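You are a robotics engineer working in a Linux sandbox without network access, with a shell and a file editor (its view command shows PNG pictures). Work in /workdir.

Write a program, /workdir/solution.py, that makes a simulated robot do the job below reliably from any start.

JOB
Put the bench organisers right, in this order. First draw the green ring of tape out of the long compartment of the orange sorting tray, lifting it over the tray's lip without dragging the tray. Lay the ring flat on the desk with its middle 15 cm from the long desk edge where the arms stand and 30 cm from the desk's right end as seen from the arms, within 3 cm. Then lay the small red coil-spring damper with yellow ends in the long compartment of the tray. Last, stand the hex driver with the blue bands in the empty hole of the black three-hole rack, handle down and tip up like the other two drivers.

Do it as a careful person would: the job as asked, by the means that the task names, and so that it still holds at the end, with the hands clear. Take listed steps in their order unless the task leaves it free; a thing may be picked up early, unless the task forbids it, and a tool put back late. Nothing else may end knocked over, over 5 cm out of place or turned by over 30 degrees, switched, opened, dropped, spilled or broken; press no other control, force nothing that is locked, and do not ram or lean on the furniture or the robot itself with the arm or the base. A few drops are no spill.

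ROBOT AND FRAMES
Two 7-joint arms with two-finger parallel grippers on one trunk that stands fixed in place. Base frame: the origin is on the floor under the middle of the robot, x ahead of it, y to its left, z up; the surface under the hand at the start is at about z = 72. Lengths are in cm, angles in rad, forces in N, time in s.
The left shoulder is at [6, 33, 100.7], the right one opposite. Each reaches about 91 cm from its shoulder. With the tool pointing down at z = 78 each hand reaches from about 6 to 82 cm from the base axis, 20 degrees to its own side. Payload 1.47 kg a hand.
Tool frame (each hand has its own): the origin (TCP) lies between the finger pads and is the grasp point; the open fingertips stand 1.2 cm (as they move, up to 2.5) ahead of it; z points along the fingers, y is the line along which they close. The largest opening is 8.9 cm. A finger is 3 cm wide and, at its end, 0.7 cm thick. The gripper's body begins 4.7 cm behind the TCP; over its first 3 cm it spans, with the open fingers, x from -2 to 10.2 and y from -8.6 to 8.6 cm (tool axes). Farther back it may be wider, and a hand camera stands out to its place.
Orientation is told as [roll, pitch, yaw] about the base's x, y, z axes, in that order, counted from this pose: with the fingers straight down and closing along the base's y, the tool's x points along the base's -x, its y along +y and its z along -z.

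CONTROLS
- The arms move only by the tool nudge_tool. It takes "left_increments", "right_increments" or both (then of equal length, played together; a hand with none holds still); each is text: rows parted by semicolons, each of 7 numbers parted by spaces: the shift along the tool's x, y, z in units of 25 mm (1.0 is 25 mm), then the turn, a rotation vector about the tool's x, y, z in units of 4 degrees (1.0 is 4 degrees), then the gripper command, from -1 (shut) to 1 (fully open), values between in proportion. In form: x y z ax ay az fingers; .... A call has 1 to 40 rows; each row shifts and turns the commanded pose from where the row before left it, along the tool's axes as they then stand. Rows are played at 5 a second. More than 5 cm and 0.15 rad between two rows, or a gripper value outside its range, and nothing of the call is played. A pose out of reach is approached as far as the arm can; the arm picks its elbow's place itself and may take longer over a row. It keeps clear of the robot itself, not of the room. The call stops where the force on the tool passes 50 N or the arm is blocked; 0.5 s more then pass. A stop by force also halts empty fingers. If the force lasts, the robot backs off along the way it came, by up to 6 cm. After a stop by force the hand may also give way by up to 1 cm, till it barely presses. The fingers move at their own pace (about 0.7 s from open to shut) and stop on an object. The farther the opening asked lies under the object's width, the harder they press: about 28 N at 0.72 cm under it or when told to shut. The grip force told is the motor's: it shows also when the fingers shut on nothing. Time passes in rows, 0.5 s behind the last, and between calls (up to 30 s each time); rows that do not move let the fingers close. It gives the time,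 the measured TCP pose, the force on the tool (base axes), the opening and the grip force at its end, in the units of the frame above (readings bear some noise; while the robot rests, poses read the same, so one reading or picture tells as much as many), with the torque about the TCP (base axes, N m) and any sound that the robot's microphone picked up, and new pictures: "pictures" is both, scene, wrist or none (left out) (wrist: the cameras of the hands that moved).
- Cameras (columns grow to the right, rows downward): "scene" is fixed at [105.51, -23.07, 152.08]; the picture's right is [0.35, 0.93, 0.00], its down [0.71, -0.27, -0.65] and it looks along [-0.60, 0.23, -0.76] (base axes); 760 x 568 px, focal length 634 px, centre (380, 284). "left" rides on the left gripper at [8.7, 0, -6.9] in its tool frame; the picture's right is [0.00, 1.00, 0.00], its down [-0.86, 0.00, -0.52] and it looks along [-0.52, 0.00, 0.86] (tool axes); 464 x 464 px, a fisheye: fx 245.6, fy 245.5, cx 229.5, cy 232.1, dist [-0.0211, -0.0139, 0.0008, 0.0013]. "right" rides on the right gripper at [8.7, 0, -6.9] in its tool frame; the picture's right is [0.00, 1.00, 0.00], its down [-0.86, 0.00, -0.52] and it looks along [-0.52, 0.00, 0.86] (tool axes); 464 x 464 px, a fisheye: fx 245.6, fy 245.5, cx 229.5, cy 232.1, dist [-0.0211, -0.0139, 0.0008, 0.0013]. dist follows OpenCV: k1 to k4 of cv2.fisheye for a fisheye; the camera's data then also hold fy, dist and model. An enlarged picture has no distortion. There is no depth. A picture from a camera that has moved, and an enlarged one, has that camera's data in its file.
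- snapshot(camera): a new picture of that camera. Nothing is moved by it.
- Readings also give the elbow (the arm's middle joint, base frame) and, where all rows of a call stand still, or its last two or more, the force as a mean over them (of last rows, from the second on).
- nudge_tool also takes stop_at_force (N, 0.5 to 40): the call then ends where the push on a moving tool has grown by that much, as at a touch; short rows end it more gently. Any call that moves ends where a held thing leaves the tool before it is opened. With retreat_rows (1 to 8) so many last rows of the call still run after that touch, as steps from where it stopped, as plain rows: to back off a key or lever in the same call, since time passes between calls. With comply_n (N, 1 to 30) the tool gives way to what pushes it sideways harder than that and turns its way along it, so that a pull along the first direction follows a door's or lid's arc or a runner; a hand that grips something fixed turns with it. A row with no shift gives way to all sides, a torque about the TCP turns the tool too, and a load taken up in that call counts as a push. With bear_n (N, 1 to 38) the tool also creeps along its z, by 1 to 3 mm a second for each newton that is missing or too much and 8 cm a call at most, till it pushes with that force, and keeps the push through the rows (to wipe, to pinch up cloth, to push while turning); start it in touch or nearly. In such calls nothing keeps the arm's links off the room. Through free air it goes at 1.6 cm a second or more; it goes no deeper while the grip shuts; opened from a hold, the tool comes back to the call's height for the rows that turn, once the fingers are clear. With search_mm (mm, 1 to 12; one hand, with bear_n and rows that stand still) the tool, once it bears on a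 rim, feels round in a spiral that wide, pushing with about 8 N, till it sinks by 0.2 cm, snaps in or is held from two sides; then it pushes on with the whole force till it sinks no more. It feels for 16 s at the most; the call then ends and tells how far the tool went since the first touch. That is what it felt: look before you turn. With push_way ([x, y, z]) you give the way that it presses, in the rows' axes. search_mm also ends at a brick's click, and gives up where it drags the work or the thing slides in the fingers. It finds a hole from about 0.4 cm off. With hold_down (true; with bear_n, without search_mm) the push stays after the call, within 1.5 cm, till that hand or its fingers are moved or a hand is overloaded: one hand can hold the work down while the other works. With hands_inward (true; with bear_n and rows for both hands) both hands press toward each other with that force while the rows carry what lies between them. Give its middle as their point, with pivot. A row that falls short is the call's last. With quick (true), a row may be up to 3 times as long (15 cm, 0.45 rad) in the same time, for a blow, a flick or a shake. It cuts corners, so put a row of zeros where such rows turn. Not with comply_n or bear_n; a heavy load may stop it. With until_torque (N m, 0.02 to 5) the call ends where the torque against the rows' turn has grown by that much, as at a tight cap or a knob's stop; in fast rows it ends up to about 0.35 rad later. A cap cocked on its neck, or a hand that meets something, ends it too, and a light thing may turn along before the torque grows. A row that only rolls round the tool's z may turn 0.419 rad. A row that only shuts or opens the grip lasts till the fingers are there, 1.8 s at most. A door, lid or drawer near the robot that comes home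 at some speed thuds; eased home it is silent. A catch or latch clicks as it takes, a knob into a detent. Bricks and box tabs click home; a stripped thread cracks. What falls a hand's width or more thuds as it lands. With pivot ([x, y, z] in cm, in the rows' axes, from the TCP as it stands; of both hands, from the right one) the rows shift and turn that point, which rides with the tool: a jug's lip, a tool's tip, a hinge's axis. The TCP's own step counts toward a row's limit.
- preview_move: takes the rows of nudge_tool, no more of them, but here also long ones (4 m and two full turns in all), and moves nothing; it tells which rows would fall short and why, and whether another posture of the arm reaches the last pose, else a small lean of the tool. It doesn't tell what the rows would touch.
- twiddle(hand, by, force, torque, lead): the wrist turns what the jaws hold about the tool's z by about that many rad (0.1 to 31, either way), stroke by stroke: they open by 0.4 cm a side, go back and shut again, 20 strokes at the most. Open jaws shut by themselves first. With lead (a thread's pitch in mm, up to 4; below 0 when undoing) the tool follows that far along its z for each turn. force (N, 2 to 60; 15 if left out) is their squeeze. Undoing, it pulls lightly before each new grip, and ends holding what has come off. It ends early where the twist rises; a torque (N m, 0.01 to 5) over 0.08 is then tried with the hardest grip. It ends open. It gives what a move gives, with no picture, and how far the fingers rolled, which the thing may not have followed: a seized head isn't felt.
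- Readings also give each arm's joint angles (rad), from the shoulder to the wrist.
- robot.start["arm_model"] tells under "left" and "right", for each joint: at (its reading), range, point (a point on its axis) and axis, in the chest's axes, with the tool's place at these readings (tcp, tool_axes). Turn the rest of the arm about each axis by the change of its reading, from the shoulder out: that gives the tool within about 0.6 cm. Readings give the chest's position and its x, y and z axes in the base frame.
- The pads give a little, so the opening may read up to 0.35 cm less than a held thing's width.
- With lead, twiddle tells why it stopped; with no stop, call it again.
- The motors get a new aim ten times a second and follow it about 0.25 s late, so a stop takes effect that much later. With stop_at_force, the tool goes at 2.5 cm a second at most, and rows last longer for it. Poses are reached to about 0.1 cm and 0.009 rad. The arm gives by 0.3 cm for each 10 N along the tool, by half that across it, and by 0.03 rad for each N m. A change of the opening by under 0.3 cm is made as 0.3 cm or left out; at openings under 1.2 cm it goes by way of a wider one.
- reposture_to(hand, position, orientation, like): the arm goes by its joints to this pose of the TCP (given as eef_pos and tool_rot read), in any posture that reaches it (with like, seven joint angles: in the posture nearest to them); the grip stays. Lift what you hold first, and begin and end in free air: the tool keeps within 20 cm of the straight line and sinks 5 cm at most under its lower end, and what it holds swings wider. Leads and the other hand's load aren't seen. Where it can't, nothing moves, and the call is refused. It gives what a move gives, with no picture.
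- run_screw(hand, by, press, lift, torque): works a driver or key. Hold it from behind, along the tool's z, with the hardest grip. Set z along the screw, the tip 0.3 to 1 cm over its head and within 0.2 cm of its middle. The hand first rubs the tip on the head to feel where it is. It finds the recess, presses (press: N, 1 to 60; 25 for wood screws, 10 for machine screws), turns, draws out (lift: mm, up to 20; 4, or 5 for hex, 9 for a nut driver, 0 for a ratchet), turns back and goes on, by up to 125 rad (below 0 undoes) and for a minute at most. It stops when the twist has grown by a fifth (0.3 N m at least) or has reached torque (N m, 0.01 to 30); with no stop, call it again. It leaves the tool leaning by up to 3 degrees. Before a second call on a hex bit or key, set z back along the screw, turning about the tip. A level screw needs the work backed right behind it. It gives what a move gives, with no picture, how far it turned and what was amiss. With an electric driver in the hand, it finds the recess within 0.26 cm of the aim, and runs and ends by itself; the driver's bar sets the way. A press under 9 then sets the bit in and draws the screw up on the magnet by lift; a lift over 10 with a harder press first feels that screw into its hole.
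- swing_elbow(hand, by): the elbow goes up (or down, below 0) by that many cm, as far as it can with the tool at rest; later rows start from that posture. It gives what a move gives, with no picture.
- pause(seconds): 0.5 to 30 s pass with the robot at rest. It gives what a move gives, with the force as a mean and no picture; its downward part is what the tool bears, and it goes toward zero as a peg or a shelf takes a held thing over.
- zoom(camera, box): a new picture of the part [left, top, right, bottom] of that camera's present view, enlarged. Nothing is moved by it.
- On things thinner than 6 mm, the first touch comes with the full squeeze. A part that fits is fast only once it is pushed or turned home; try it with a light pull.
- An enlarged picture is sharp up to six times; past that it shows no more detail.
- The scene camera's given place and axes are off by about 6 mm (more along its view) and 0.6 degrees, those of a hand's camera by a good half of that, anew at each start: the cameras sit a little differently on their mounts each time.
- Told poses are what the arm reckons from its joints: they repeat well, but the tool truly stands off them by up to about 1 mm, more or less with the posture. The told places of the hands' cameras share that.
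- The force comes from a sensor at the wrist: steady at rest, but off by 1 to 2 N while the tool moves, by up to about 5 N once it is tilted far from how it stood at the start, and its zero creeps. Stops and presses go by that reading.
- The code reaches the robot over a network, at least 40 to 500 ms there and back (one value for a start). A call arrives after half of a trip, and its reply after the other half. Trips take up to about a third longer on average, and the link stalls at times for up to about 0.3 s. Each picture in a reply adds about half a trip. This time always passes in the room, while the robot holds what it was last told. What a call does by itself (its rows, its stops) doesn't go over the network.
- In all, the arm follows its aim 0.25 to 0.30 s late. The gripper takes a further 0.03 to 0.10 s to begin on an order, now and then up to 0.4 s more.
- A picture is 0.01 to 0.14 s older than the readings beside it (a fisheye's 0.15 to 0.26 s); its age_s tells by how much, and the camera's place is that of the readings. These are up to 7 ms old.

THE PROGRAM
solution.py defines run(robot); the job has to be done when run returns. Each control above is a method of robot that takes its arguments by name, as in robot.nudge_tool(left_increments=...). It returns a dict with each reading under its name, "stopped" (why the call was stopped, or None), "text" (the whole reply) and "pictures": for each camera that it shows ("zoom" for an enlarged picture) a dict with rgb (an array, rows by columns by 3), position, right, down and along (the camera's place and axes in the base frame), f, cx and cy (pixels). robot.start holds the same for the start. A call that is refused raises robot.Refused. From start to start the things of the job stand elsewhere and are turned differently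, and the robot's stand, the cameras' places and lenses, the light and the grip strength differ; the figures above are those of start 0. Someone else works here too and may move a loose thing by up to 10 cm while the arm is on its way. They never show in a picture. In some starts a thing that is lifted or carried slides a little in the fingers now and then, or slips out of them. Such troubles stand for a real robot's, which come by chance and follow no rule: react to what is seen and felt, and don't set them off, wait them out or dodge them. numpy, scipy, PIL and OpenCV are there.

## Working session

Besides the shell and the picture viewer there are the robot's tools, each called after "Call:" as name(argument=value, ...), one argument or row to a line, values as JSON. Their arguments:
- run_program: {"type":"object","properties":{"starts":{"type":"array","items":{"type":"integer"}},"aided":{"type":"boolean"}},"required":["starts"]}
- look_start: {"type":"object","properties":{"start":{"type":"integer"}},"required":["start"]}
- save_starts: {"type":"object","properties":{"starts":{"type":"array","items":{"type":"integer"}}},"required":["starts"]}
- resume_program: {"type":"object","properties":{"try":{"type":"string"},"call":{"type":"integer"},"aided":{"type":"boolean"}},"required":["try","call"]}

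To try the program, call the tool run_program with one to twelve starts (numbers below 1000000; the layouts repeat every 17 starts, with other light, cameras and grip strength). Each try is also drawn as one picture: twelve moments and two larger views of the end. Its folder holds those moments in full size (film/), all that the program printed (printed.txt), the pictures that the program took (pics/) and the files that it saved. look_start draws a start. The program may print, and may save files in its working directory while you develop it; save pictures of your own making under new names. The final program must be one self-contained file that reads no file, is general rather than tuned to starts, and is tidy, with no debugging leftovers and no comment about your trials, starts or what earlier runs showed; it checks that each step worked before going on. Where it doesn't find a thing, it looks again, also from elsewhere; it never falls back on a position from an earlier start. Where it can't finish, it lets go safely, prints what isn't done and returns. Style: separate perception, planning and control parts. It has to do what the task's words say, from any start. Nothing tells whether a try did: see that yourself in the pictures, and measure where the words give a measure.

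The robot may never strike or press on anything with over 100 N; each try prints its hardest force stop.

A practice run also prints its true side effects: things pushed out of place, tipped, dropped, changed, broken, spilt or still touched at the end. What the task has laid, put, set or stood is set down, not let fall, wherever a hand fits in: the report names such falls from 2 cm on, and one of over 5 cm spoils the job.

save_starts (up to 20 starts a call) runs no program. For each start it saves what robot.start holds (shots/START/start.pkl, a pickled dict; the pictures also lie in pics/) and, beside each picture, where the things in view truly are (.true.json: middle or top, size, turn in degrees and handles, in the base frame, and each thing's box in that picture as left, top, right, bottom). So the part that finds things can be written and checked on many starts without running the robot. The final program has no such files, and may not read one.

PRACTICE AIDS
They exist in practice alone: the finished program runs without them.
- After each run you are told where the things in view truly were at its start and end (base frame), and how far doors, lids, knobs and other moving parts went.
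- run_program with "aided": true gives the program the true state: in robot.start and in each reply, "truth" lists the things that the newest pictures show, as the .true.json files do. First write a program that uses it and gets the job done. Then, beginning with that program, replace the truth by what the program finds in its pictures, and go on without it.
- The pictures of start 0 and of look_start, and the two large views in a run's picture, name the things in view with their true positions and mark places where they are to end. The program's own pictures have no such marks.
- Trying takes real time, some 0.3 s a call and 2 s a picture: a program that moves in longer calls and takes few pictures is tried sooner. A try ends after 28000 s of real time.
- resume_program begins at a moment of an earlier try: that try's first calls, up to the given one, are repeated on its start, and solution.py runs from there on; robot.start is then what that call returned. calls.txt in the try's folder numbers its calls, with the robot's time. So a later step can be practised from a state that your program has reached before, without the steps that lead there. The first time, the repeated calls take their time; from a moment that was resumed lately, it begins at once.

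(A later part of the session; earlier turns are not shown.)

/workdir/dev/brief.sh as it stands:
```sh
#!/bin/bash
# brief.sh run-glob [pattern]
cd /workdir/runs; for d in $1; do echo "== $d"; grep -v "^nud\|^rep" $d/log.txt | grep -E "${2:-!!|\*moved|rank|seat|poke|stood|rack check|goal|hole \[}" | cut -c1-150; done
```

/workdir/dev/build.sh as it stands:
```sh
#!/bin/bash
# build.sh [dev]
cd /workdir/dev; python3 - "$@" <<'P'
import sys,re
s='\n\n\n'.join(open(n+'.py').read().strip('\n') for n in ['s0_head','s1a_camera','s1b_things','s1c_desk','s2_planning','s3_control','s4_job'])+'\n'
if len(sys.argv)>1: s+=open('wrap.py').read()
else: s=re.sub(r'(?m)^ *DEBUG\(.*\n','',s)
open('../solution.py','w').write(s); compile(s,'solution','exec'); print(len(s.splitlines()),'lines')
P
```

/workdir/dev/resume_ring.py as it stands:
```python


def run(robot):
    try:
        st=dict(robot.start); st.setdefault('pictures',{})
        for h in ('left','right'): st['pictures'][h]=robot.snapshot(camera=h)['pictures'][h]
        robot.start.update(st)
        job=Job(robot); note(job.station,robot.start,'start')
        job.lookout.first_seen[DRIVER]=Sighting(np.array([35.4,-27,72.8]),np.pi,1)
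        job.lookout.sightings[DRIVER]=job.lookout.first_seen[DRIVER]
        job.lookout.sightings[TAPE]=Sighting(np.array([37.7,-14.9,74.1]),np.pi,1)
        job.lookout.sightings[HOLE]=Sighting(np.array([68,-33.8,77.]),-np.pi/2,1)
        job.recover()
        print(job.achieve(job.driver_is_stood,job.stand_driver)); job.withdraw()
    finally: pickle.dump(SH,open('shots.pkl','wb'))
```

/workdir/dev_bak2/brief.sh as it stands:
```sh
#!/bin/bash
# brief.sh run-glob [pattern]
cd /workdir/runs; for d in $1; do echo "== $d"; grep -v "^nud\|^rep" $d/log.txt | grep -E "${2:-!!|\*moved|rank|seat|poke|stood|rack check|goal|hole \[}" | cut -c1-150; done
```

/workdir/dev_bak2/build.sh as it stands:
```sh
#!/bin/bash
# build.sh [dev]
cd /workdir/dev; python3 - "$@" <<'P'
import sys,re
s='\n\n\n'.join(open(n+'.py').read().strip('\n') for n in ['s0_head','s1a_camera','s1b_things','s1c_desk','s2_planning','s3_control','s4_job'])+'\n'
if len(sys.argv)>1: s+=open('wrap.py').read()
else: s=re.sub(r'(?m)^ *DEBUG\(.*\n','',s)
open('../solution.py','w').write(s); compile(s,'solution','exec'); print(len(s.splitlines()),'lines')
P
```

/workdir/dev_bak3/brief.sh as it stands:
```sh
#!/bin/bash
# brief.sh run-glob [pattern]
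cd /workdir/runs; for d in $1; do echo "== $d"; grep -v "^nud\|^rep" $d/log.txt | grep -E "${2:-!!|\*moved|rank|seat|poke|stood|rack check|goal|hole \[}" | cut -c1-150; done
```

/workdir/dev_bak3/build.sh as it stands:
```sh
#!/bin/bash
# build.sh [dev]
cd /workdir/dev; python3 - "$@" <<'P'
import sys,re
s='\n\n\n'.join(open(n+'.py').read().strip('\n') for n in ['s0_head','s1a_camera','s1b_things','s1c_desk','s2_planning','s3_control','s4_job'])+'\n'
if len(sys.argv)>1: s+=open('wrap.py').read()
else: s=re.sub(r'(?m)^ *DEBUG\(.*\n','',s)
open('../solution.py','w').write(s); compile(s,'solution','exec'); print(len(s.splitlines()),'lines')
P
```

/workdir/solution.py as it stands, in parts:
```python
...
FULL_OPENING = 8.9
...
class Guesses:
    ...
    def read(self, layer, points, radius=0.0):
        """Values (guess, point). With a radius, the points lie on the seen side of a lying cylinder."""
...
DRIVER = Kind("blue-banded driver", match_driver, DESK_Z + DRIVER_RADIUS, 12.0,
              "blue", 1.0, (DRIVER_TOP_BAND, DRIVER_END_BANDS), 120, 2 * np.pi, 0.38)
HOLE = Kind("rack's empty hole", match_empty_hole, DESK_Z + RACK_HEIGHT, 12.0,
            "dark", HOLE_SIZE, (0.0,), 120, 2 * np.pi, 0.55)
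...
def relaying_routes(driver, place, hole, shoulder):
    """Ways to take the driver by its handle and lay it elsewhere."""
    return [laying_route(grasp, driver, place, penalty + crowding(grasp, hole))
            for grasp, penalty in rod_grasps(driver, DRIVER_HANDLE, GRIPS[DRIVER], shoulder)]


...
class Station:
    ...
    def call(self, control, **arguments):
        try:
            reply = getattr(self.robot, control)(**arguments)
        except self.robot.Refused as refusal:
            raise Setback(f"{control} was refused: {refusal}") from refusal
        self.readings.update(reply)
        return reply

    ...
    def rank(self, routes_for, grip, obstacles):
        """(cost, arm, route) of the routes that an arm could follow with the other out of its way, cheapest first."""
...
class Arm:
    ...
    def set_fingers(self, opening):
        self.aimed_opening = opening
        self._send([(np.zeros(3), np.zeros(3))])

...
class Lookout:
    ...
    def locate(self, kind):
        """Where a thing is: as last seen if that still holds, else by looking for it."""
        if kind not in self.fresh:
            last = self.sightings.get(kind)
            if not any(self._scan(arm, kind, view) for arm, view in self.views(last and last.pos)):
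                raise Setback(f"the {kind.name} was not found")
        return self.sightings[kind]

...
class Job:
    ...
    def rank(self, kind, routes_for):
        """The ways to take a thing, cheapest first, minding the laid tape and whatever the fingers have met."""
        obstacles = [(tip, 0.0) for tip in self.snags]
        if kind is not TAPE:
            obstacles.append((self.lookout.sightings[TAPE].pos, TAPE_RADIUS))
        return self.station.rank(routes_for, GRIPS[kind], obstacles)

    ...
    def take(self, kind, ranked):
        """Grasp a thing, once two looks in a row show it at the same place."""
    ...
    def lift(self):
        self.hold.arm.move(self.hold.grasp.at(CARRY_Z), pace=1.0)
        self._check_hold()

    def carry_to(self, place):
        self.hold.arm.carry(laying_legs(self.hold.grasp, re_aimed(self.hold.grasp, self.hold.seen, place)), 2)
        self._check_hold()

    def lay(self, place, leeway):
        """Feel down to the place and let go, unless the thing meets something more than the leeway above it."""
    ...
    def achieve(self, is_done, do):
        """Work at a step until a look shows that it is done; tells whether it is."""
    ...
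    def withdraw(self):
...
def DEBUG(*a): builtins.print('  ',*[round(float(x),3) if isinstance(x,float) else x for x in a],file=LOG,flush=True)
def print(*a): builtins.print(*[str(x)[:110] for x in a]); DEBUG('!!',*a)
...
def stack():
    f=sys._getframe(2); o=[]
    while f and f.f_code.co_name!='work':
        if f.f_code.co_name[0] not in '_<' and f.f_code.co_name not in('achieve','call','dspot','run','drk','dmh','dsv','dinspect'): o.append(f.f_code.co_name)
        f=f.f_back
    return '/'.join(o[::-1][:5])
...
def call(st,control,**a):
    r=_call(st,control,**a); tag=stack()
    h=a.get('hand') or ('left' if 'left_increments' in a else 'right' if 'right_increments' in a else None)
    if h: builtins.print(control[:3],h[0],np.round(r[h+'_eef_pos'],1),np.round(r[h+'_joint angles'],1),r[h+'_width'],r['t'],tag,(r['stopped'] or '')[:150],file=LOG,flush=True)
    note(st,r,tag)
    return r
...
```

Call:
resume_program(
  try="019_start500123",
  call=66,
  aided=true,
)

```text
start 500123: the program ran to its end; ended at 214 s after 69 calls; force stops 0; side effects: none; picture: runs/021_start500123/film.png
truly, at the start (base frame, cm): insulating tape middle [43.7, 5.0, 73.3], turned -90.0 degrees; desk front top [37.0, 33.0, 72.0], turned -90.0 degrees; spare damper middle [49.5, 36.5, 72.7], turned -115.0 degrees; sorting tray top [43.7, 5.0, 72.4], turned -90.0 degrees; blue banded hex driver middle [35.4, -27.0, 72.8], turned -90.0 degrees; left rack hole top [68.0, -33.8, 72.4], turned -90.0 degrees; rod end middle [38.1, 8.5, 72.6], turned -100.0 degrees; sorting tray middle [40.0, 5.0, 73.1], turned -90.0 degrees; rod end middle [37.5, 7.1, 72.6], turned -15.0 degrees; rod end middle [35.2, 9.0, 72.6], turned -70.0 degrees; ball bearing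 middle [38.0, 2.2, 72.6], turned -90.0 degrees; ball bearing middle [35.0, 3.0, 72.6], turned -90.0 degrees; ball bearing middle [36.0, 0.7, 72.6], turned -90.0 degrees; cell checker middle [58.0, 6.0, 73.2], turned -98.0 degrees; bottle cap middle [67.5, -24.0, 82.7], turned -90.0 degrees; cleaning toothbrush middle [53.5, -25.0, 72.8], turned -87.0 degrees
truly, at the end (base frame, cm): insulating tape middle [37.4, -14.9, 72.9], turned -90.0 degrees; desk front top [37.0, 33.0, 72.0], turned -90.0 degrees; spare damper middle [43.9, 4.7, 73.1], turned -90.0 degrees; sorting tray top [43.7, 5.0, 72.4], turned -90.0 degrees; blue banded hex driver middle [68.1, -33.9, 80.8], turned 84.0 degrees; left rack hole top [68.0, -33.8, 72.4], turned -90.0 degrees; large sealing ring middle [58.6, 61.3, 72.9], turned -90.0 degrees; motor mount middle [60.0, 68.1, 73.2], turned -110.0 degrees; socket spanner middle [62.1, 64.7, 73.2], turned -125.0 degrees
truly, parts that move: charger start button slides from 0 (shut) to 2 (open) mm: -0 at the start, -0 to -0 on the way, -0 at the end; charger mode dial turns from -35 (shut) to 35 (open) degrees: 35 at the start, 35 to 35 on the way, 35 at the end; kitchen scale tare button slides from 0 (shut) to 2 (open) mm: -0 at the start, -0 to -0 on the way, -0 at the end
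True
```

```bash
cd /workdir/dev; ./brief.sh "021*" '!!|\*moved|\*held|rank|seat|poke|stood|insp'; grep -E "feel|set_fingers" ../runs/021*/log.txt | sed -E 's/\] \[[^]]*\]/]/' | cut -c1-170
```

```text
== 021_start500123
   rank 4 [(14.83, 'r', 0.03), (14.95, 'r', 0.17), (15.34, 'r', 0.17), (15.76, 'r', 0.03)] 2.39
   rank 4 [(1.83, 'r', 1.78), (1.97, 'r', 1.78), (1.97, 'l', 1.78), (2.05, 'l', 1.78)] 0.746
   insp 8 blue-banded driver 0.913 [ 37.28 -19.24  72.8 ] 171.6 err [-0.42 -0.14]
   insp 9 blue-banded driver 0.916 [ 37.42 -19.27  72.8 ] 170.7 err [-0.28 -0.17]
   *moved blue banded hex driver [ 37.6 -19.2  72.8] -100.0 -> [ 37.7 -19.3  76.4] -100.0 90 stand_driver/lift/move 154.9
   *moved blue banded hex driver [ 37.7 -19.3  76.4] -100.0 -> [ 36.5 -27.   76.4] -90.0 90 stand_driver/carry_to/carry/move 156.4
   *moved blue banded hex driver [ 36.6 -26.9  76.4] -91.0 -> [ 36.7 -26.9  72.8] -91.0 90 stand_driver/lay/feel 161.8
   rank 4 [(0.93, 'r', 0.03), (1.69, 'r', 0.17), (1.79, 'r', 0.17), (3.67, 'r', 0.03)] 1.961
   insp 11 blue-banded driver 0.915 [ 36.46 -27.05  72.8 ] 179.3 err [-0.24 -0.15]
   insp 12 blue-banded driver 0.893 [ 36.65 -27.07  72.8 ] 179.3 err [-0.05 -0.17]
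   *held blue banded hex driver [ 1.13 -0.02  1.94] -91.0 90 1.64 180.7
   seat [ 1.18  1.93 -0.26] [ 1.16  1.92 -0.25] 0.984
   seat [ 1.18  1.93 -0.26] [ 1.16  1.93 -0.25] 0.986
   poke 0.0 0.0 [0.09 0.01 0.1 ]
   stood 0.929
   !! True
nud l [ 32.   55.  103.7] 8.83 110.5 recover/set_fingers 
nud r [ 38.4 -26.7  97. ] 8.88 111.3 recover/set_fingers 
nud r [ 42.6 -20.1  74.6] 3.84 152.2 stand_driver/take/feel 
nud r [ 42.5 -20.   74.6] 1.64 153.4 stand_driver/take/set_fingers 
nud r [ 41.6 -26.9  74.6] 1.6 161.8 stand_driver/lay/feel stopped in row 20 (right hand): the force on the tool changed by as much as was asked; the commanded pose now li
   *moved blue banded hex driver [ 36.6 -26.9  76.4] -91.0 -> [ 36.7 -26.9  72.8] -91.0 90 stand_driver/lay/feel 161.8
nud r [ 41.6 -26.9  74.6] 2.2 162.9 stand_driver/lay/let_go/set_fingers 
nud r [ 37.3 -27.2  75. ] 3.79 179.4 stand_driver/take/feel 
nud r [ 37.3 -27.2  75. ] 1.64 180.7 stand_driver/take/set_fingers 
nud r [ 66.  -33.7  80.3] 1.64 199.8 stand_driver/insert_driver/feel stopped in row 21 (right hand): the force on the tool changed by as much as was asked; the commanded 
nud r [ 65.9 -33.8  80.3] 2.24 200.8 stand_driver/insert_driver/let_go/set_fingers 
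nud l [ 32.   55.  103.7] 8.83 203.8 withdraw/recover/set_fingers 
nud r [ 60.6 -33.4  96.9] 8.88 208.4 withdraw/recover/set_fingers 
```

```bash
cd /workdir/dev; ./build.sh dev; python3 - <<'E'
s=open('resume_ring.py').read()
s=s.replace("np.array([37.7,-14.9,74.1])","np.array([37.7,34.9,74.1])")
s=s.replace("        print(job.achieve(job.driver_is_stood,job.stand_driver)); job.withdraw()\n","""        job.hole=job.lookout.sightings[HOLE]; job.lookout.fresh.add(HOLE)
        job.achieve(lambda: DRIVER in job.lookout.fresh and job.lookout.sightings[DRIVER].pos[1]<-24, job.stand_driver)
        global DRIVER_HANDLE
        for st,dx in ((-7.7,3),(0.8,-2),(-7.7,-2)):
            DRIVER_HANDLE=(st,)
            d=job.lookout.locate(DRIVER); place=replace(d,pos=d.pos+[dx,dx,0],yaw=d.yaw+0.1*dx)
            job.take(DRIVER,job.rank(DRIVER,lambda sh: relaying_routes(d,place,job.hole,sh)))
            job.lift(); job.carry_to(place); job.lay(place,2.0)
        job.withdraw()
""")
open('../solution.py','a').write(s)
E
```

```text
1568 lines
```

Call:
resume_program(
  try="019_start500123",
  call=66,
  aided=true,
)

```text
start 500123: the program ran to its end; ended at 241 s after 87 calls; force stops 0; side effects: none; picture: runs/022_start500123/film.png
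truly, at the start (base frame, cm): insulating tape middle [43.7, 5.0, 73.3], turned -90.0 degrees; desk front top [37.0, 33.0, 72.0], turned -90.0 degrees; spare damper middle [49.5, 36.5, 72.7], turned -115.0 degrees; sorting tray top [43.7, 5.0, 72.4], turned -90.0 degrees; blue banded hex driver middle [35.4, -27.0, 72.8], turned -90.0 degrees; left rack hole top [68.0, -33.8, 72.4], turned -90.0 degrees; rod end middle [38.1, 8.5, 72.6], turned -100.0 degrees; sorting tray middle [40.0, 5.0, 73.1], turned -90.0 degrees; rod end middle [37.5, 7.1, 72.6], turned -15.0 degrees; rod end middle [35.2, 9.0, 72.6], turned -70.0 degrees; ball bearing middle [38.0, 2.2, 72.6], turned -90.0 degrees; ball bearing middle [35.0, 3.0, 72.6], turned -90.0 degrees; ball bearing middle [36.0, 0.7, 72.6], turned -90.0 degrees; cell checker middle [58.0, 6.0, 73.2], turned -98.0 degrees; bottle cap middle [67.5, -24.0, 82.7], turned -90.0 degrees; cleaning toothbrush middle [53.5, -25.0, 72.8], turned -87.0 degrees
truly, at the end (base frame, cm): insulating tape middle [37.5, -14.9, 72.9], turned -90.0 degrees; desk front top [37.0, 33.0, 72.0], turned -90.0 degrees; spare damper middle [43.9, 4.7, 73.1], turned -90.0 degrees; sorting tray top [43.7, 5.0, 72.4], turned -90.0 degrees; blue banded hex driver middle [34.8, -29.0, 72.8], turned -96.0 degrees; left rack hole top [68.0, -33.8, 72.4], turned -90.0 degrees; large sealing ring middle [58.6, 61.3, 72.9], turned -90.0 degrees; motor mount middle [60.0, 68.1, 73.2], turned -110.0 degrees; socket spanner middle [62.1, 64.7, 73.2], turned -125.0 degrees
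truly, parts that move: kitchen scale tare button slides from 0 (shut) to 2 (open) mm: -0 at the start, -0 to -0 on the way, -0 at the end
Setback: the fingers came down on something
```

```bash
cd /workdir/dev; ./brief.sh "022*" '!!|\*moved|\*held|rank'; grep -E "^nud.*(feel|take/set_fingers)" ../runs/022*/log.txt | sed -E 's/\] \[[^]]*\]/]/' | cut -c1-100
```

```text
== 022_start500123
   rank 4 [(0.93, 'r', 0.03), (1.15, 'r', 0.17), (1.58, 'r', 0.17), (1.81, 'r', 0.03)] 2.352
   !! Setback: the fingers came down on something
   rank 4 [(9.66, 'r', 0.03), (9.83, 'r', 0.17), (10.22, 'r', 0.17), (10.52, 'r', 0.03)] 2.301
   rank 4 [(1.84, 'r', 1.78), (1.97, 'r', 1.78), (1.97, 'l', 1.78), (2.05, 'l', 1.78)] 0.723
   *moved blue banded hex driver [ 37.7 -19.1  72.8] -99.0 -> [ 37.6 -19.4  72.8] -99.0 90 stand_driver/take/set_fingers 146.6
   *moved blue banded hex driver [ 37.6 -19.4  72.8] -99.0 -> [ 37.6 -19.4  76.4] -99.0 90 stand_driver/lift/move 148.1
   *moved blue banded hex driver [ 37.6 -19.4  76.4] -99.0 -> [ 36.6 -27.   76.5] -90.0 90 stand_driver/carry_to/carry/move 149.6
   *moved blue banded hex driver [ 36.5 -27.1  76.4] -90.0 -> [ 36.5 -27.1  72.8] -90.0 90 stand_driver/lay/feel 155.2
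   rank 4 [(0.03, 'r', 0.0), (0.18, 'r', 0.0), (0.55, 'l', 0.0), (0.65, 'l', 0.0)] 0.772
   *moved blue banded hex driver [ 36.4 -27.1  72.8] -89.0 -> [ 36.4 -27.1  76.3] -89.0 90 lift/move 173.4
   *moved blue banded hex driver [ 36.4 -27.1  76.3] -89.0 -> [ 39.3 -24.3  76.3] -73.0 90 carry_to/carry/move 175.3
   *moved blue banded hex driver [ 39.1 -24.3  76.4] -73.0 -> [ 39.2 -24.3  72.8] -73.0 90 lay/feel 180.8
   rank 4 [(0.05, 'r', 0.0), (0.19, 'r', 0.0), (0.19, 'l', 0.0), (0.29, 'l', 0.0)] 0.643
   *held blue banded hex driver [-0.64  0.03  1.94] -73.0 90 1.64 197.8
   rank 2 [(0.04, 'r', 0.0), (0.17, 'r', 0.0)] 0.713
   *moved blue banded hex driver [ 36.7 -26.8  72.8] -85.0 -> [ 36.7 -26.8  76.4] -85.0 90 lift/move 224.8
   *moved blue banded hex driver [ 36.7 -26.8  76.4] -85.0 -> [ 34.7 -28.8  76.3] -96.0 90 carry_to/carry/move 226.3
   *moved blue banded hex driver [ 34.7 -29.   76.4] -96.0 -> [ 34.8 -29.   72.8] -96.0 90 lay/feel 231.7
nud r [ 38.2 -19.4  76.6] 3.84 125.2 stand_driver/take/feel stopped in row 6 (right hand): the force
nud r [ 42.6 -20.2  74.6] 3.77 145.4 stand_driver/take/feel 
nud r [ 42.6 -20.2  74.6] 1.64 146.6 stand_driver/take/set_fingers 
nud r [ 41.5 -27.1  74.6] 1.6 155.2 stand_driver/lay/feel stopped in row 21 (right hand): the force 
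nud r [ 44.1 -26.9  74.7] 3.79 170.7 take/feel 
nud r [ 44.1 -26.9  74.7] 1.64 172.0 take/set_fingers 
nud r [ 46.5 -22.1  74.7] 1.64 180.8 lay/feel stopped in row 20 (right hand): the force on the tool 
nud r [ 38.6 -24.6  74.7] 3.79 196.5 take/feel 
nud r [ 38.6 -24.6  74.7] 1.64 197.8 take/set_fingers 
nud r [ 36.  -26.6  74.7] 1.64 206.2 lay/feel stopped in row 21 (right hand): the force on the tool 
nud r [ 44.1 -26.1  74.6] 3.79 222.1 take/feel 
nud r [ 44.1 -26.1  74.6] 1.64 223.4 take/set_fingers 
nud r [ 42.2 -29.8  74.7] 1.64 231.7 lay/feel stopped in row 19 (right hand): the force on the tool 
```

```bash
cd /workdir/dev; cat > hook_drop.py <<'E'


import os,re
_send0=Arm._send; DROP=[None]
def _send(self,rows,**o):
    tag=stack()
    if DROP[0] is not None and 'insert_driver/carry' in tag:
        if DROP[0]<len(rows)-1:
            k=DROP[0]; DROP[0]=None; DEBUG('DROP at',k,'of',len(rows))
            f=[2*0/FULL_OPENING-1]*k+[2*2.6/FULL_OPENING-1]*2
            text=";".join(" ".join(f"{v:.5f}" for v in (*(s/2.5),*(np.degrees(t)/4),g)) for (s,t),g in zip(rows[:k+2],f))
            self.station.call("nudge_tool",**{f"{self.side}_increments":text})
            self.set_fingers(0.0)
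            return "dropped on purpose"
        DROP[0]-=len(rows)
    return _send0(self,rows,**o)
Arm._send=_send
_run2=run
def run(robot):
    DROP[0]=int(DROP_LO+(abs(robot.start['left_eef_pos'][0])*1000)%(DROP_HI-DROP_LO))
    Job.damper_is_laid=lambda self: True
    _run2(robot)
E
./build.sh dev; (echo; echo "DROP_LO,DROP_HI=7,19"; cat hook_drop.py) >> ../solution.py; python3 -c "compile(open('/workdir/solution.py').read(),'s','exec')"
```

```text
1568 lines
```

Call:
run_program(
  starts=[0,1,2,3,4,5,6,7,8,9],
  aided=true,
)

```text
start 0: the program ran to its end; ended at 173 s after 97 calls; force stops 0; side effects: none; picture: runs/023_start0/film.png
truly, at the start (base frame, cm): insulating tape middle [43.7, 5.0, 73.3], turned -90.0 degrees; desk front top [37.0, 33.0, 72.0], turned -90.0 degrees; spare damper middle [49.5, 36.5, 72.7], turned -115.0 degrees; sorting tray top [43.7, 5.0, 72.4], turned -90.0 degrees; blue banded hex driver middle [35.4, -27.0, 72.8], turned -90.0 degrees; left rack hole top [68.0, -33.8, 72.4], turned -90.0 degrees; charger mode dial middle [69.2, 16.4, 77.0], turned to 35.0 degrees (shut -35.0, open 35.0); charger start button middle [69.2, 13.1, 76.2], slid to -0.0 (shut 0.0, open 0.2); balance board middle [63.5, 22.5, 72.8], turned -90.0 degrees; battery charger middle [72.0, 18.0, 74.6], turned -90.0 degrees; wheel nut middle [58.4, 27.6, 72.7], turned -30.0 degrees; wheel nut middle [56.6, 27.6, 72.7], turned -70.0 degrees; balance board lead middle [66.4, 26.3, 72.4]; parts dish middle [57.5, 28.4, 72.8], turned -90.0 degrees; cell checker middle [58.0, 6.0, 73.2], turned -98.0 degrees; wheel nut middle [58.4, 29.3, 72.7], turned -50.0 degrees
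truly, at the end (base frame, cm): insulating tape middle [37.7, -14.2, 72.9], turned -90.0 degrees; desk front top [37.0, 33.0, 72.0], turned -90.0 degrees; spare damper middle [49.5, 36.5, 72.7], turned -115.0 degrees; sorting tray top [43.7, 5.0, 72.4], turned -90.0 degrees; blue banded hex driver middle [68.1, -33.8, 80.8], turned 86.0 degrees; left rack hole top [68.0, -33.8, 72.4], turned -90.0 degrees; large sealing ring middle [58.6, 61.3, 72.9], turned -90.0 degrees; small sealing ring middle [60.9, 61.5, 73.0], turned -89.0 degrees
truly, parts that move: charger mode dial turns from -35 (shut) to 35 (open) degrees: 35 at the start, 35 to 35 on the way, 35 at the end; charger start button slides from 0 (shut) to 2 (open) mm: -0 at the start, -0 to -0 on the way, -0 at the end; kitchen scale tare button slides from 0 (shut) to 2 (open) mm: -0 at the start, -0 to -0 on the way, -0 at the end
Setback: dropped on purpose
All three steps are done.

start 1: the program ran to its end; ended at 575 s after 326 calls; force stops 0; side effects: none; picture: runs/023_start1/film.png
truly, at the start (base frame, cm): insulating tape middle [43.7, 10.0, 73.3], turned -90.0 degrees; desk front top [37.0, 38.0, 72.0], turned -90.0 degrees; spare damper middle [25.4, 7.7, 72.7], turned -61.0 degrees; sorting tray top [43.7, 10.0, 72.4], turned -90.0 degrees; blue banded hex driver middle [35.4, -22.0, 72.8], turned -90.0 degrees; left rack hole top [68.0, -28.8, 72.4], turned -90.0 degrees; charger start button middle [69.2, 18.1, 76.2], slid to -0.0 (shut 0.0, open 0.2); charger mode dial middle [69.2, 21.4, 77.0], turned to 35.0 degrees (shut -35.0, open 35.0); cell checker middle [58.0, 11.0, 73.2], turned -98.0 degrees; measuring cup middle [67.5, 2.5, 75.0], turned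 -90.0 degrees; battery charger middle [72.0, 23.0, 74.6], turned -90.0 degrees; sponge middle [58.0, -1.0, 73.6]; balance board middle [63.5, 27.5, 72.8], turned -90.0 degrees; balance board lead middle [66.4, 31.3, 72.4]; charger mains plug middle [87.3, 12.0, 78.6], turned -90.0 degrees; wheel nut middle [58.4, 32.6, 72.7], turned -30.0 degrees
truly, at the end (base frame, cm): insulating tape middle [37.6, -10.0, 72.9], turned -95.0 degrees; desk front top [37.0, 38.0, 72.0], turned -90.0 degrees; spare damper middle [25.4, 7.7, 72.7], turned -61.0 degrees; sorting tray top [43.7, 10.0, 72.4], turned -90.0 degrees; blue banded hex driver middle [68.1, -28.8, 80.8], turned 130.0 degrees; left rack hole top [68.0, -28.8, 72.4], turned -90.0 degrees; wheel nut middle [56.6, 34.3, 72.7], turned -90.0 degrees
truly, parts that move: charger start button slides from 0 (shut) to 2 (open) mm: -0 at the start, -0 to -0 on the way, -0 at the end; charger mode dial turns from -35 (shut) to 35 (open) degrees: 35 at the start, 35 to 35 on the way, 35 at the end; kitchen scale tare button slides from 0 (shut) to 2 (open) mm: -0 at the start, -0 to -0 on the way, -0 at the end
Setback: dropped on purpose
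Setback: the blue-banded driver is not in the fingers
Setback: the blue-banded driver is not where it was seen
Setback: the blue-banded driver is not in the fingers
Setback: the blue-banded driver is not in the fingers
Setback: the blue-banded driver is not in the fingers
All three steps are done.

start 2: the program ran to its end; ended at 218 s after 128 calls; force stops 0; side effects: none; picture: runs/023_start2/film.png
truly, at the start (base frame, cm): insulating tape middle [43.7, 10.0, 73.3], turned -90.0 degrees; desk front top [37.0, 38.0, 72.0], turned -90.0 degrees; spare damper middle [37.1, 52.1, 72.7], turned -93.0 degrees; sorting tray top [43.7, 10.0, 72.4], turned -90.0 degrees; blue banded hex driver middle [35.4, -22.0, 72.8], turned -90.0 degrees; left rack hole top [68.0, -28.8, 72.4], turned -90.0 degrees; rod end middle [38.1, 13.5, 72.6], turned -100.0 degrees; sorting tray middle [40.0, 10.0, 73.1], turned -90.0 degrees; rod end middle [37.5, 12.1, 72.6], turned -15.0 degrees; rod end middle [35.2, 14.0, 72.6], turned -70.0 degrees; cell checker middle [58.0, 11.0, 73.2], turned -98.0 degrees; ball bearing middle [38.0, 7.2, 72.6], turned -90.0 degrees; ball bearing middle [35.0, 8.0, 72.6], turned -90.0 degrees; ball bearing middle [36.0, 5.7, 72.6], turned -90.0 degrees; wheel nut middle [56.6, 32.6, 72.7], turned -70.0 degrees; charger mode dial middle [69.2, 21.4, 77.0], turned to 35.0 degrees (shut -35.0, open 35.0)
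truly, at the end (base frame, cm): insulating tape middle [38.4, -9.0, 72.9], turned -90.0 degrees; desk front top [37.0, 38.0, 72.0], turned -90.0 degrees; spare damper middle [37.1, 52.1, 72.7], turned -93.0 degrees; sorting tray top [43.7, 10.0, 72.4], turned -90.0 degrees; blue banded hex driver middle [68.0, -28.8, 80.8], turned 88.0 degrees; left rack hole top [68.0, -28.8, 72.4], turned -90.0 degrees; wheel nut middle [56.6, 34.3, 72.7], turned -90.0 degrees
truly, parts that move: charger mode dial turns from -35 (shut) to 35 (open) degrees: 35 at the start, 35 to 35 on the way, 35 at the end; kitchen scale tare button slides from 0 (shut) to 2 (open) mm: -0 at the start, -0 to -0 on the way, -0 at the end; charger start button slides from 0 (shut) to 2 (open) mm: -0 at the start, -0 to -0 on the way, -0 at the end
Setback: the blue-banded driver is not where it was seen
Setback: dropped on purpose
All three steps are done.

start 3: the program ran to its end; ended at 169 s after 112 calls; force stops 0; side effects: none; picture: runs/023_start3/film.png
truly, at the start (base frame, cm): insulating tape middle [43.7, 15.0, 73.3], turned -90.0 degrees; desk front top [37.0, 43.0, 72.0], turned -90.0 degrees; spare damper middle [32.5, 28.2, 72.7], turned 178.0 degrees; sorting tray top [43.7, 15.0, 72.4], turned -90.0 degrees; blue banded hex driver middle [35.4, -17.0, 72.8], turned -90.0 degrees; left rack hole top [68.0, -23.8, 72.4], turned -90.0 degrees; bottle cap middle [67.5, -14.0, 82.7], turned -90.0 degrees; dusting brush middle [58.0, -15.0, 72.8], turned -82.0 degrees; cleaning toothbrush middle [53.5, -15.0, 72.8], turned -87.0 degrees; shock oil bottle middle [67.5, -14.0, 77.6], turned -90.0 degrees; red banded hex driver middle [68.0, -27.0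, 80.8], turned -90.0 degrees; silver banded hex driver middle [68.0, -30.2, 80.8], turned -90.0 degrees; driver rack middle [68.0, -27.0, 74.5], turned -90.0 degrees; kitchen scale tare button middle [73.4, -10.5, 73.9], slid to -0.0 (shut 0.0, open 0.2); sponge middle [58.0, 4.0, 73.6]; rod end middle [38.1, 18.5, 72.6], turned -100.0 degrees
truly, at the end (base frame, cm): insulating tape middle [38.1, -4.7, 72.9], turned -90.0 degrees; desk front top [37.0, 43.0, 72.0], turned -90.0 degrees; spare damper middle [32.5, 28.2, 72.7], turned 178.0 degrees; sorting tray top [43.7, 15.0, 72.4], turned -90.0 degrees; blue banded hex driver middle [67.9, -24.0, 80.8], turned 87.0 degrees; left rack hole top [68.0, -23.8, 72.4], turned -90.0 degrees; parts dish middle [57.5, 38.4, 72.8], turned -90.0 degrees
truly, parts that move: kitchen scale tare button slides from 0 (shut) to 2 (open) mm: -0 at the start, -0 to -0 on the way, -0 at the end; charger mode dial turns from -35 (shut) to 35 (open) degrees: 35 at the start, 35 to 35 on the way, 35 at the end
Setback: dropped on purpose
All three steps are done.

start 4: the program ran to its end; ended at 164 s after 100 calls; force stops 0; side effects: none; picture: runs/023_start4/film.png
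truly, at the start (base frame, cm): insulating tape middle [38.7, 10.0, 73.3], turned -90.0 degrees; desk front top [32.0, 38.0, 72.0], turned -90.0 degrees; spare damper middle [41.0, 36.1, 72.7], turned -95.0 degrees; sorting tray top [38.7, 10.0, 72.4], turned -90.0 degrees; blue banded hex driver middle [30.4, -22.0, 72.8], turned -90.0 degrees; left rack hole top [63.0, -28.8, 72.4], turned -90.0 degrees; cell checker middle [53.0, 11.0, 73.2], turned -98.0 degrees; charger start button middle [64.2, 18.1, 76.2], slid to -0.0 (shut 0.0, open 0.2); charger mode dial middle [64.2, 21.4, 77.0], turned to 35.0 degrees (shut -35.0, open 35.0); measuring cup middle [62.5, 2.5, 75.0], turned -90.0 degrees; sponge middle [53.0, -1.0, 73.6]; balance board middle [58.5, 27.5, 72.8], turned -90.0 degrees; battery charger middle [67.0, 23.0, 74.6], turned -90.0 degrees; sorting tray middle [35.0, 10.0, 73.1], turned -90.0 degrees; wheel nut middle [51.6, 32.6, 72.7], turned -70.0 degrees; wheel nut middle [53.4, 32.6, 72.7], turned -30.0 degrees
truly, at the end (base frame, cm): insulating tape middle [33.4, -9.5, 72.9], turned -90.0 degrees; desk front top [32.0, 38.0, 72.0], turned -90.0 degrees; spare damper middle [41.0, 36.1, 72.7], turned -95.0 degrees; sorting tray top [38.7, 10.0, 72.4], turned -90.0 degrees; blue banded hex driver middle [62.7, -29.0, 80.8], turned 43.0 degrees; left rack hole top [62.9, -28.8, 72.4], turned -89.0 degrees; large sealing ring middle [53.6, 66.3, 72.9], turned -90.0 degrees; socket spanner middle [57.1, 69.7, 73.2], turned -125.0 degrees; motor mount middle [55.0, 73.1, 73.2], turned -110.0 degrees; bag zip strip middle [61.1, 58.5, 72.5], turned -90.0 degrees; parts dish middle [52.5, 33.4, 72.8], turned -90.0 degrees; foam tape pad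 middle [55.5, 77.9, 73.2], turned -118.0 degrees; pinion gear middle [61.5, 70.0, 73.2], turned -90.0 degrees
truly, parts that move: charger start button slides from 0 (shut) to 2 (open) mm: -0 at the start, -0 to -0 on the way, -0 at the end; charger mode dial turns from -35 (shut) to 35 (open) degrees: 35 at the start, 35 to 35 on the way, 35 at the end; kitchen scale tare button slides from 0 (shut) to 2 (open) mm: -0 at the start, -0 to -0 on the way, -0 at the end
Setback: dropped on purpose
All three steps are done.

start 5: the program ran to its end; ended at 251 s after 127 calls; force stops 0; side effects: none; picture: runs/023_start5/film.png
truly, at the start (base frame, cm): insulating tape middle [43.7, 15.0, 73.3], turned -90.0 degrees; desk front top [37.0, 43.0, 72.0], turned -90.0 degrees; spare damper middle [42.1, 28.4, 72.7], turned 107.0 degrees; sorting tray top [43.7, 15.0, 72.4], turned -90.0 degrees; blue banded hex driver middle [35.4, -17.0, 72.8], turned -90.0 degrees; left rack hole top [68.0, -23.8, 72.4], turned -90.0 degrees; charger mode dial middle [69.2, 26.4, 77.0], turned to 35.0 degrees (shut -35.0, open 35.0); charger start button middle [69.2, 23.1, 76.2], slid to -0.0 (shut 0.0, open 0.2); cell checker middle [58.0, 16.0, 73.2], turned -98.0 degrees; balance board middle [63.5, 32.5, 72.8], turned -90.0 degrees; battery charger middle [72.0, 28.0, 74.6], turned -90.0 degrees; wheel nut middle [58.4, 37.6, 72.7], turned -30.0 degrees; wheel nut middle [56.6, 37.6, 72.7], turned -70.0 degrees; balance board lead middle [66.4, 36.3, 72.4]; parts dish middle [57.5, 38.4, 72.8], turned -90.0 degrees; wheel nut middle [58.4, 39.3, 72.7], turned -50.0 degrees
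truly, at the end (base frame, cm): insulating tape middle [38.6, -4.6, 72.9], turned -90.0 degrees; desk front top [37.0, 43.0, 72.0], turned -90.0 degrees; spare damper middle [42.1, 28.4, 72.7], turned 107.0 degrees; sorting tray top [43.7, 15.0, 72.4], turned -90.0 degrees; blue banded hex driver middle [68.0, -23.7, 80.8], turned 74.0 degrees; left rack hole top [68.0, -23.8, 72.4], turned -90.0 degrees; parts dish middle [57.5, 38.4, 72.8], turned -90.0 degrees; large sealing ring middle [58.6, 71.3, 72.9], turned -90.0 degrees
truly, parts that move: charger mode dial turns from -35 (shut) to 35 (open) degrees: 35 at the start, 35 to 35 on the way, 35 at the end; charger start button slides from 0 (shut) to 2 (open) mm: -0 at the start, -0 to -0 on the way, -0 at the end; kitchen scale tare button slides from 0 (shut) to 2 (open) mm: -0 at the start, -0 to -0 on the way, -0 at the end
Setback: the blue-banded driver is not where it was seen
Setback: dropped on purpose
All three steps are done.

start 6: the program ran to its end; ended at 216 s after 129 calls; force stops 0; side effects: none; picture: runs/023_start6/film.png
truly, at the start (base frame, cm): insulating tape middle [38.7, 10.0, 73.3], turned -90.0 degrees; desk front top [32.0, 38.0, 72.0], turned -90.0 degrees; spare damper middle [40.3, 25.9, 72.7], turned 19.0 degrees; sorting tray top [38.7, 10.0, 72.4], turned -90.0 degrees; blue banded hex driver middle [30.4, -22.0, 72.8], turned -90.0 degrees; left rack hole top [63.0, -28.8, 72.4], turned -90.0 degrees; charger start button middle [64.2, 18.1, 76.2], slid to -0.0 (shut 0.0, open 0.2); charger mode dial middle [64.2, 21.4, 77.0], turned to 35.0 degrees (shut -35.0, open 35.0); cell checker middle [53.0, 11.0, 73.2], turned -98.0 degrees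; silver banded hex driver middle [63.0, -35.2, 80.8], turned -90.0 degrees; red banded hex driver middle [63.0, -32.0, 80.8], turned -90.0 degrees; bottle cap middle [62.5, -19.0, 82.7], turned -90.0 degrees; measuring cup middle [62.5, 2.5, 75.0], turned -90.0 degrees; driver rack middle [63.0, -32.0, 74.5], turned -90.0 degrees; sponge middle [53.0, -1.0, 73.6]; battery charger middle [67.0, 23.0, 74.6], turned -90.0 degrees
truly, at the end (base frame, cm): insulating tape middle [33.2, -9.4, 72.9], turned -96.0 degrees; desk front top [32.0, 38.0, 72.0], turned -90.0 degrees; spare damper middle [40.3, 25.9, 72.7], turned 19.0 degrees; sorting tray top [38.7, 10.1, 72.4], turned -90.0 degrees; blue banded hex driver middle [63.0, -28.8, 80.8], turned -49.0 degrees; left rack hole top [63.0, -28.8, 72.4], turned -90.0 degrees; wheel nut middle [51.6, 34.3, 72.7], turned -90.0 degrees; wheel nut middle [51.6, 32.6, 72.7], turned -70.0 degrees; wheel nut middle [53.4, 34.3, 72.7], turned -50.0 degrees; parts dish middle [52.5, 33.4, 72.8], turned -90.0 degrees; wheel nut middle [53.4, 32.6, 72.7], turned -30.0 degrees
truly, parts that move: charger start button slides from 0 (shut) to 2 (open) mm: -0 at the start, -0 to -0 on the way, -0 at the end; charger mode dial turns from -35 (shut) to 35 (open) degrees: 35 at the start, 35 to 35 on the way, 35 at the end; kitchen scale tare button slides from 0 (shut) to 2 (open) mm: -0 at the start, -0 to -0 on the way, -0 at the end
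Setback: stopped (right hand): the held thing left the tool
Setback: dropped on purpose
All three steps are done.

start 7: the program ran to its end; ended at 229 s after 129 calls; force stops 0; side effects: none; picture: runs/023_start7/film.png
truly, at the start (base frame, cm): insulating tape middle [38.7, 15.0, 73.3], turned -90.0 degrees; desk front top [32.0, 43.0, 72.0], turned -90.0 degrees; spare damper middle [35.3, 28.8, 72.7], turned 136.0 degrees; sorting tray top [38.7, 15.0, 72.4], turned -90.0 degrees; blue banded hex driver middle [30.4, -17.0, 72.8], turned -90.0 degrees; left rack hole top [63.0, -23.8, 72.4], turned -90.0 degrees; bottle cap middle [62.5, -14.0, 82.7], turned -90.0 degrees; charger mode dial middle [64.2, 26.4, 77.0], turned to 35.0 degrees (shut -35.0, open 35.0); shock oil bottle middle [62.5, -14.0, 77.6], turned -90.0 degrees; charger start button middle [64.2, 23.1, 76.2], slid to -0.0 (shut 0.0, open 0.2); balance board middle [58.5, 32.5, 72.8], turned -90.0 degrees; wheel nut middle [53.4, 37.6, 72.7], turned -30.0 degrees; wheel nut middle [51.6, 37.6, 72.7], turned -70.0 degrees; wheel nut middle [53.4, 39.3, 72.7], turned -50.0 degrees; parts dish middle [52.5, 38.4, 72.8], turned -90.0 degrees; dusting brush middle [53.0, -15.0, 72.8], turned -82.0 degrees
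truly, at the end (base frame, cm): insulating tape middle [33.0, -4.7, 72.9], turned -90.0 degrees; desk front top [32.0, 43.0, 72.0], turned -90.0 degrees; spare damper middle [35.3, 28.8, 72.7], turned 136.0 degrees; sorting tray top [38.7, 15.0, 72.4], turned -90.0 degrees; blue banded hex driver middle [63.2, -23.8, 80.8], turned 89.0 degrees; left rack hole top [63.1, -23.8, 72.4], turned -90.0 degrees; wheel nut middle [51.6, 39.3, 72.7], turned -90.0 degrees; wheel nut middle [51.6, 37.6, 72.7], turned -70.0 degrees; wheel nut middle [53.4, 39.3, 72.7], turned -50.0 degrees; parts dish middle [52.5, 38.4, 72.8], turned -90.0 degrees; wheel nut middle [53.4, 37.6, 72.7], turned -30.0 degrees; bag zip strip middle [61.1, 63.5, 72.5], turned -90.0 degrees
truly, parts that move: charger mode dial turns from -35 (shut) to 35 (open) degrees: 35 at the start, 35 to 35 on the way, 35 at the end; charger start button slides from 0 (shut) to 2 (open) mm: -0 at the start, -0 to -0 on the way, -0 at the end; kitchen scale tare button slides from 0 (shut) to 2 (open) mm: -0 at the start, -0 to -0 on the way, -0 at the end
Setback: the blue-banded driver is not where it was seen
Setback: dropped on purpose
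All three steps are done.

start 8: the program ran to its end; ended at 185 s after 129 calls; force stops 0; side effects: none; picture: runs/023_start8/film.png
truly, at the start (base frame, cm): insulating tape middle [38.7, 10.0, 73.3], turned -90.0 degrees; desk front top [32.0, 38.0, 72.0], turned -90.0 degrees; spare damper middle [27.5, 29.6, 72.7], turned 133.0 degrees; sorting tray top [38.7, 10.0, 72.4], turned -90.0 degrees; blue banded hex driver middle [30.4, -22.0, 72.8], turned -90.0 degrees; left rack hole top [63.0, -28.8, 72.4], turned -90.0 degrees; charger mode dial middle [64.2, 21.4, 77.0], turned to 35.0 degrees (shut -35.0, open 35.0); charger start button middle [64.2, 18.1, 76.2], slid to -0.0 (shut 0.0, open 0.2); battery charger middle [67.0, 23.0, 74.6], turned -90.0 degrees; balance board middle [58.5, 27.5, 72.8], turned -90.0 degrees; cell checker middle [53.0, 11.0, 73.2], turned -98.0 degrees; balance board lead middle [61.4, 31.3, 72.4]; measuring cup middle [62.5, 2.5, 75.0], turned -90.0 degrees; bottle cap middle [62.5, -19.0, 82.7], turned -90.0 degrees; charger mains plug middle [82.3, 12.0, 78.6], turned -90.0 degrees; wheel nut middle [53.4, 32.6, 72.7], turned -30.0 degrees
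truly, at the end (base frame, cm): insulating tape middle [32.8, -10.0, 72.9], turned -90.0 degrees; desk front top [32.0, 38.0, 72.0], turned -90.0 degrees; spare damper middle [27.5, 29.6, 72.7], turned 133.0 degrees; sorting tray top [38.7, 10.0, 72.4], turned -90.0 degrees; blue banded hex driver middle [63.1, -28.9, 80.8], turned 75.0 degrees; left rack hole top [63.0, -28.8, 72.4], turned -90.0 degrees; wheel nut middle [51.6, 34.3, 72.7], turned -90.0 degrees; bag zip strip middle [61.1, 58.5, 72.5], turned -90.0 degrees; wheel nut middle [51.6, 32.6, 72.7], turned -70.0 degrees; wheel nut middle [53.4, 34.3, 72.7], turned -50.0 degrees; parts dish middle [52.5, 33.4, 72.8], turned -90.0 degrees; wheel nut middle [53.4, 32.6, 72.7], turned -30.0 degrees
truly, parts that move: charger mode dial turns from -35 (shut) to 35 (open) degrees: 35 at the start, 35 to 35 on the way, 35 at the end; charger start button slides from 0 (shut) to 2 (open) mm: -0 at the start, -0 to -0 on the way, -0 at the end; kitchen scale tare button slides from 0 (shut) to 2 (open) mm: -0 at the start, -0 to -0 on the way, -0 at the end
Setback: dropped on purpose
Setback: the blue-banded driver is not where it was seen
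All three steps are done.

start 9: the program ran to its end; ended at 165 s after 106 calls; force stops 0; side effects: none; picture: runs/023_start9/film.png
truly, at the start (base frame, cm): insulating tape middle [38.7, 10.0, 73.3], turned -90.0 degrees; desk front top [32.0, 38.0, 72.0], turned -90.0 degrees; spare damper middle [30.1, 23.1, 72.7], turned -154.0 degrees; sorting tray top [38.7, 10.0, 72.4], turned -90.0 degrees; blue banded hex driver middle [30.4, -22.0, 72.8], turned -90.0 degrees; left rack hole top [63.0, -28.8, 72.4], turned -90.0 degrees; cell checker middle [53.0, 11.0, 73.2], turned -98.0 degrees; sponge middle [53.0, -1.0, 73.6]; bottle cap middle [62.5, -19.0, 82.7], turned -90.0 degrees; sorting tray middle [35.0, 10.0, 73.1], turned -90.0 degrees; ball bearing middle [33.0, 7.2, 72.6], turned -90.0 degrees; rod end middle [33.1, 13.5, 72.6], turned -100.0 degrees; rod end middle [32.5, 12.1, 72.6], turned -15.0 degrees; measuring cup middle [62.5, 2.5, 75.0], turned -90.0 degrees; ball bearing middle [31.0, 5.7, 72.6], turned -90.0 degrees; ball bearing middle [30.0, 8.0, 72.6], turned -90.0 degrees
truly, at the end (base frame, cm): insulating tape middle [33.4, -9.5, 72.9], turned -90.0 degrees; desk front top [32.0, 38.0, 72.0], turned -90.0 degrees; spare damper middle [30.1, 23.1, 72.7], turned -154.0 degrees; sorting tray top [38.7, 10.0, 72.4], turned -90.0 degrees; blue banded hex driver middle [62.8, -28.8, 80.8], turned 77.0 degrees; left rack hole top [62.9, -28.8, 72.4], turned -90.0 degrees; wheel nut middle [51.6, 34.3, 72.7], turned -90.0 degrees; wheel nut middle [51.6, 32.6, 72.7], turned -70.0 degrees; wheel nut middle [53.4, 34.3, 72.7], turned -50.0 degrees; parts dish middle [52.5, 33.4, 72.8], turned -90.0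 degrees; wheel nut middle [53.4, 32.6, 72.7], turned -30.0 degrees
truly, parts that move: kitchen scale tare button slides from 0 (shut) to 2 (open) mm: -0 at the start, -0 to -0 on the way, -0 at the end; charger mode dial turns from -35 (shut) to 35 (open) degrees: 35 at the start, 35 to 35 on the way, 35 at the end; charger start button slides from 0 (shut) to 2 (open) mm: -0 at the start, -0 to -0 on the way, -0 at the end
Setback: dropped on purpose
All three steps are done.
```

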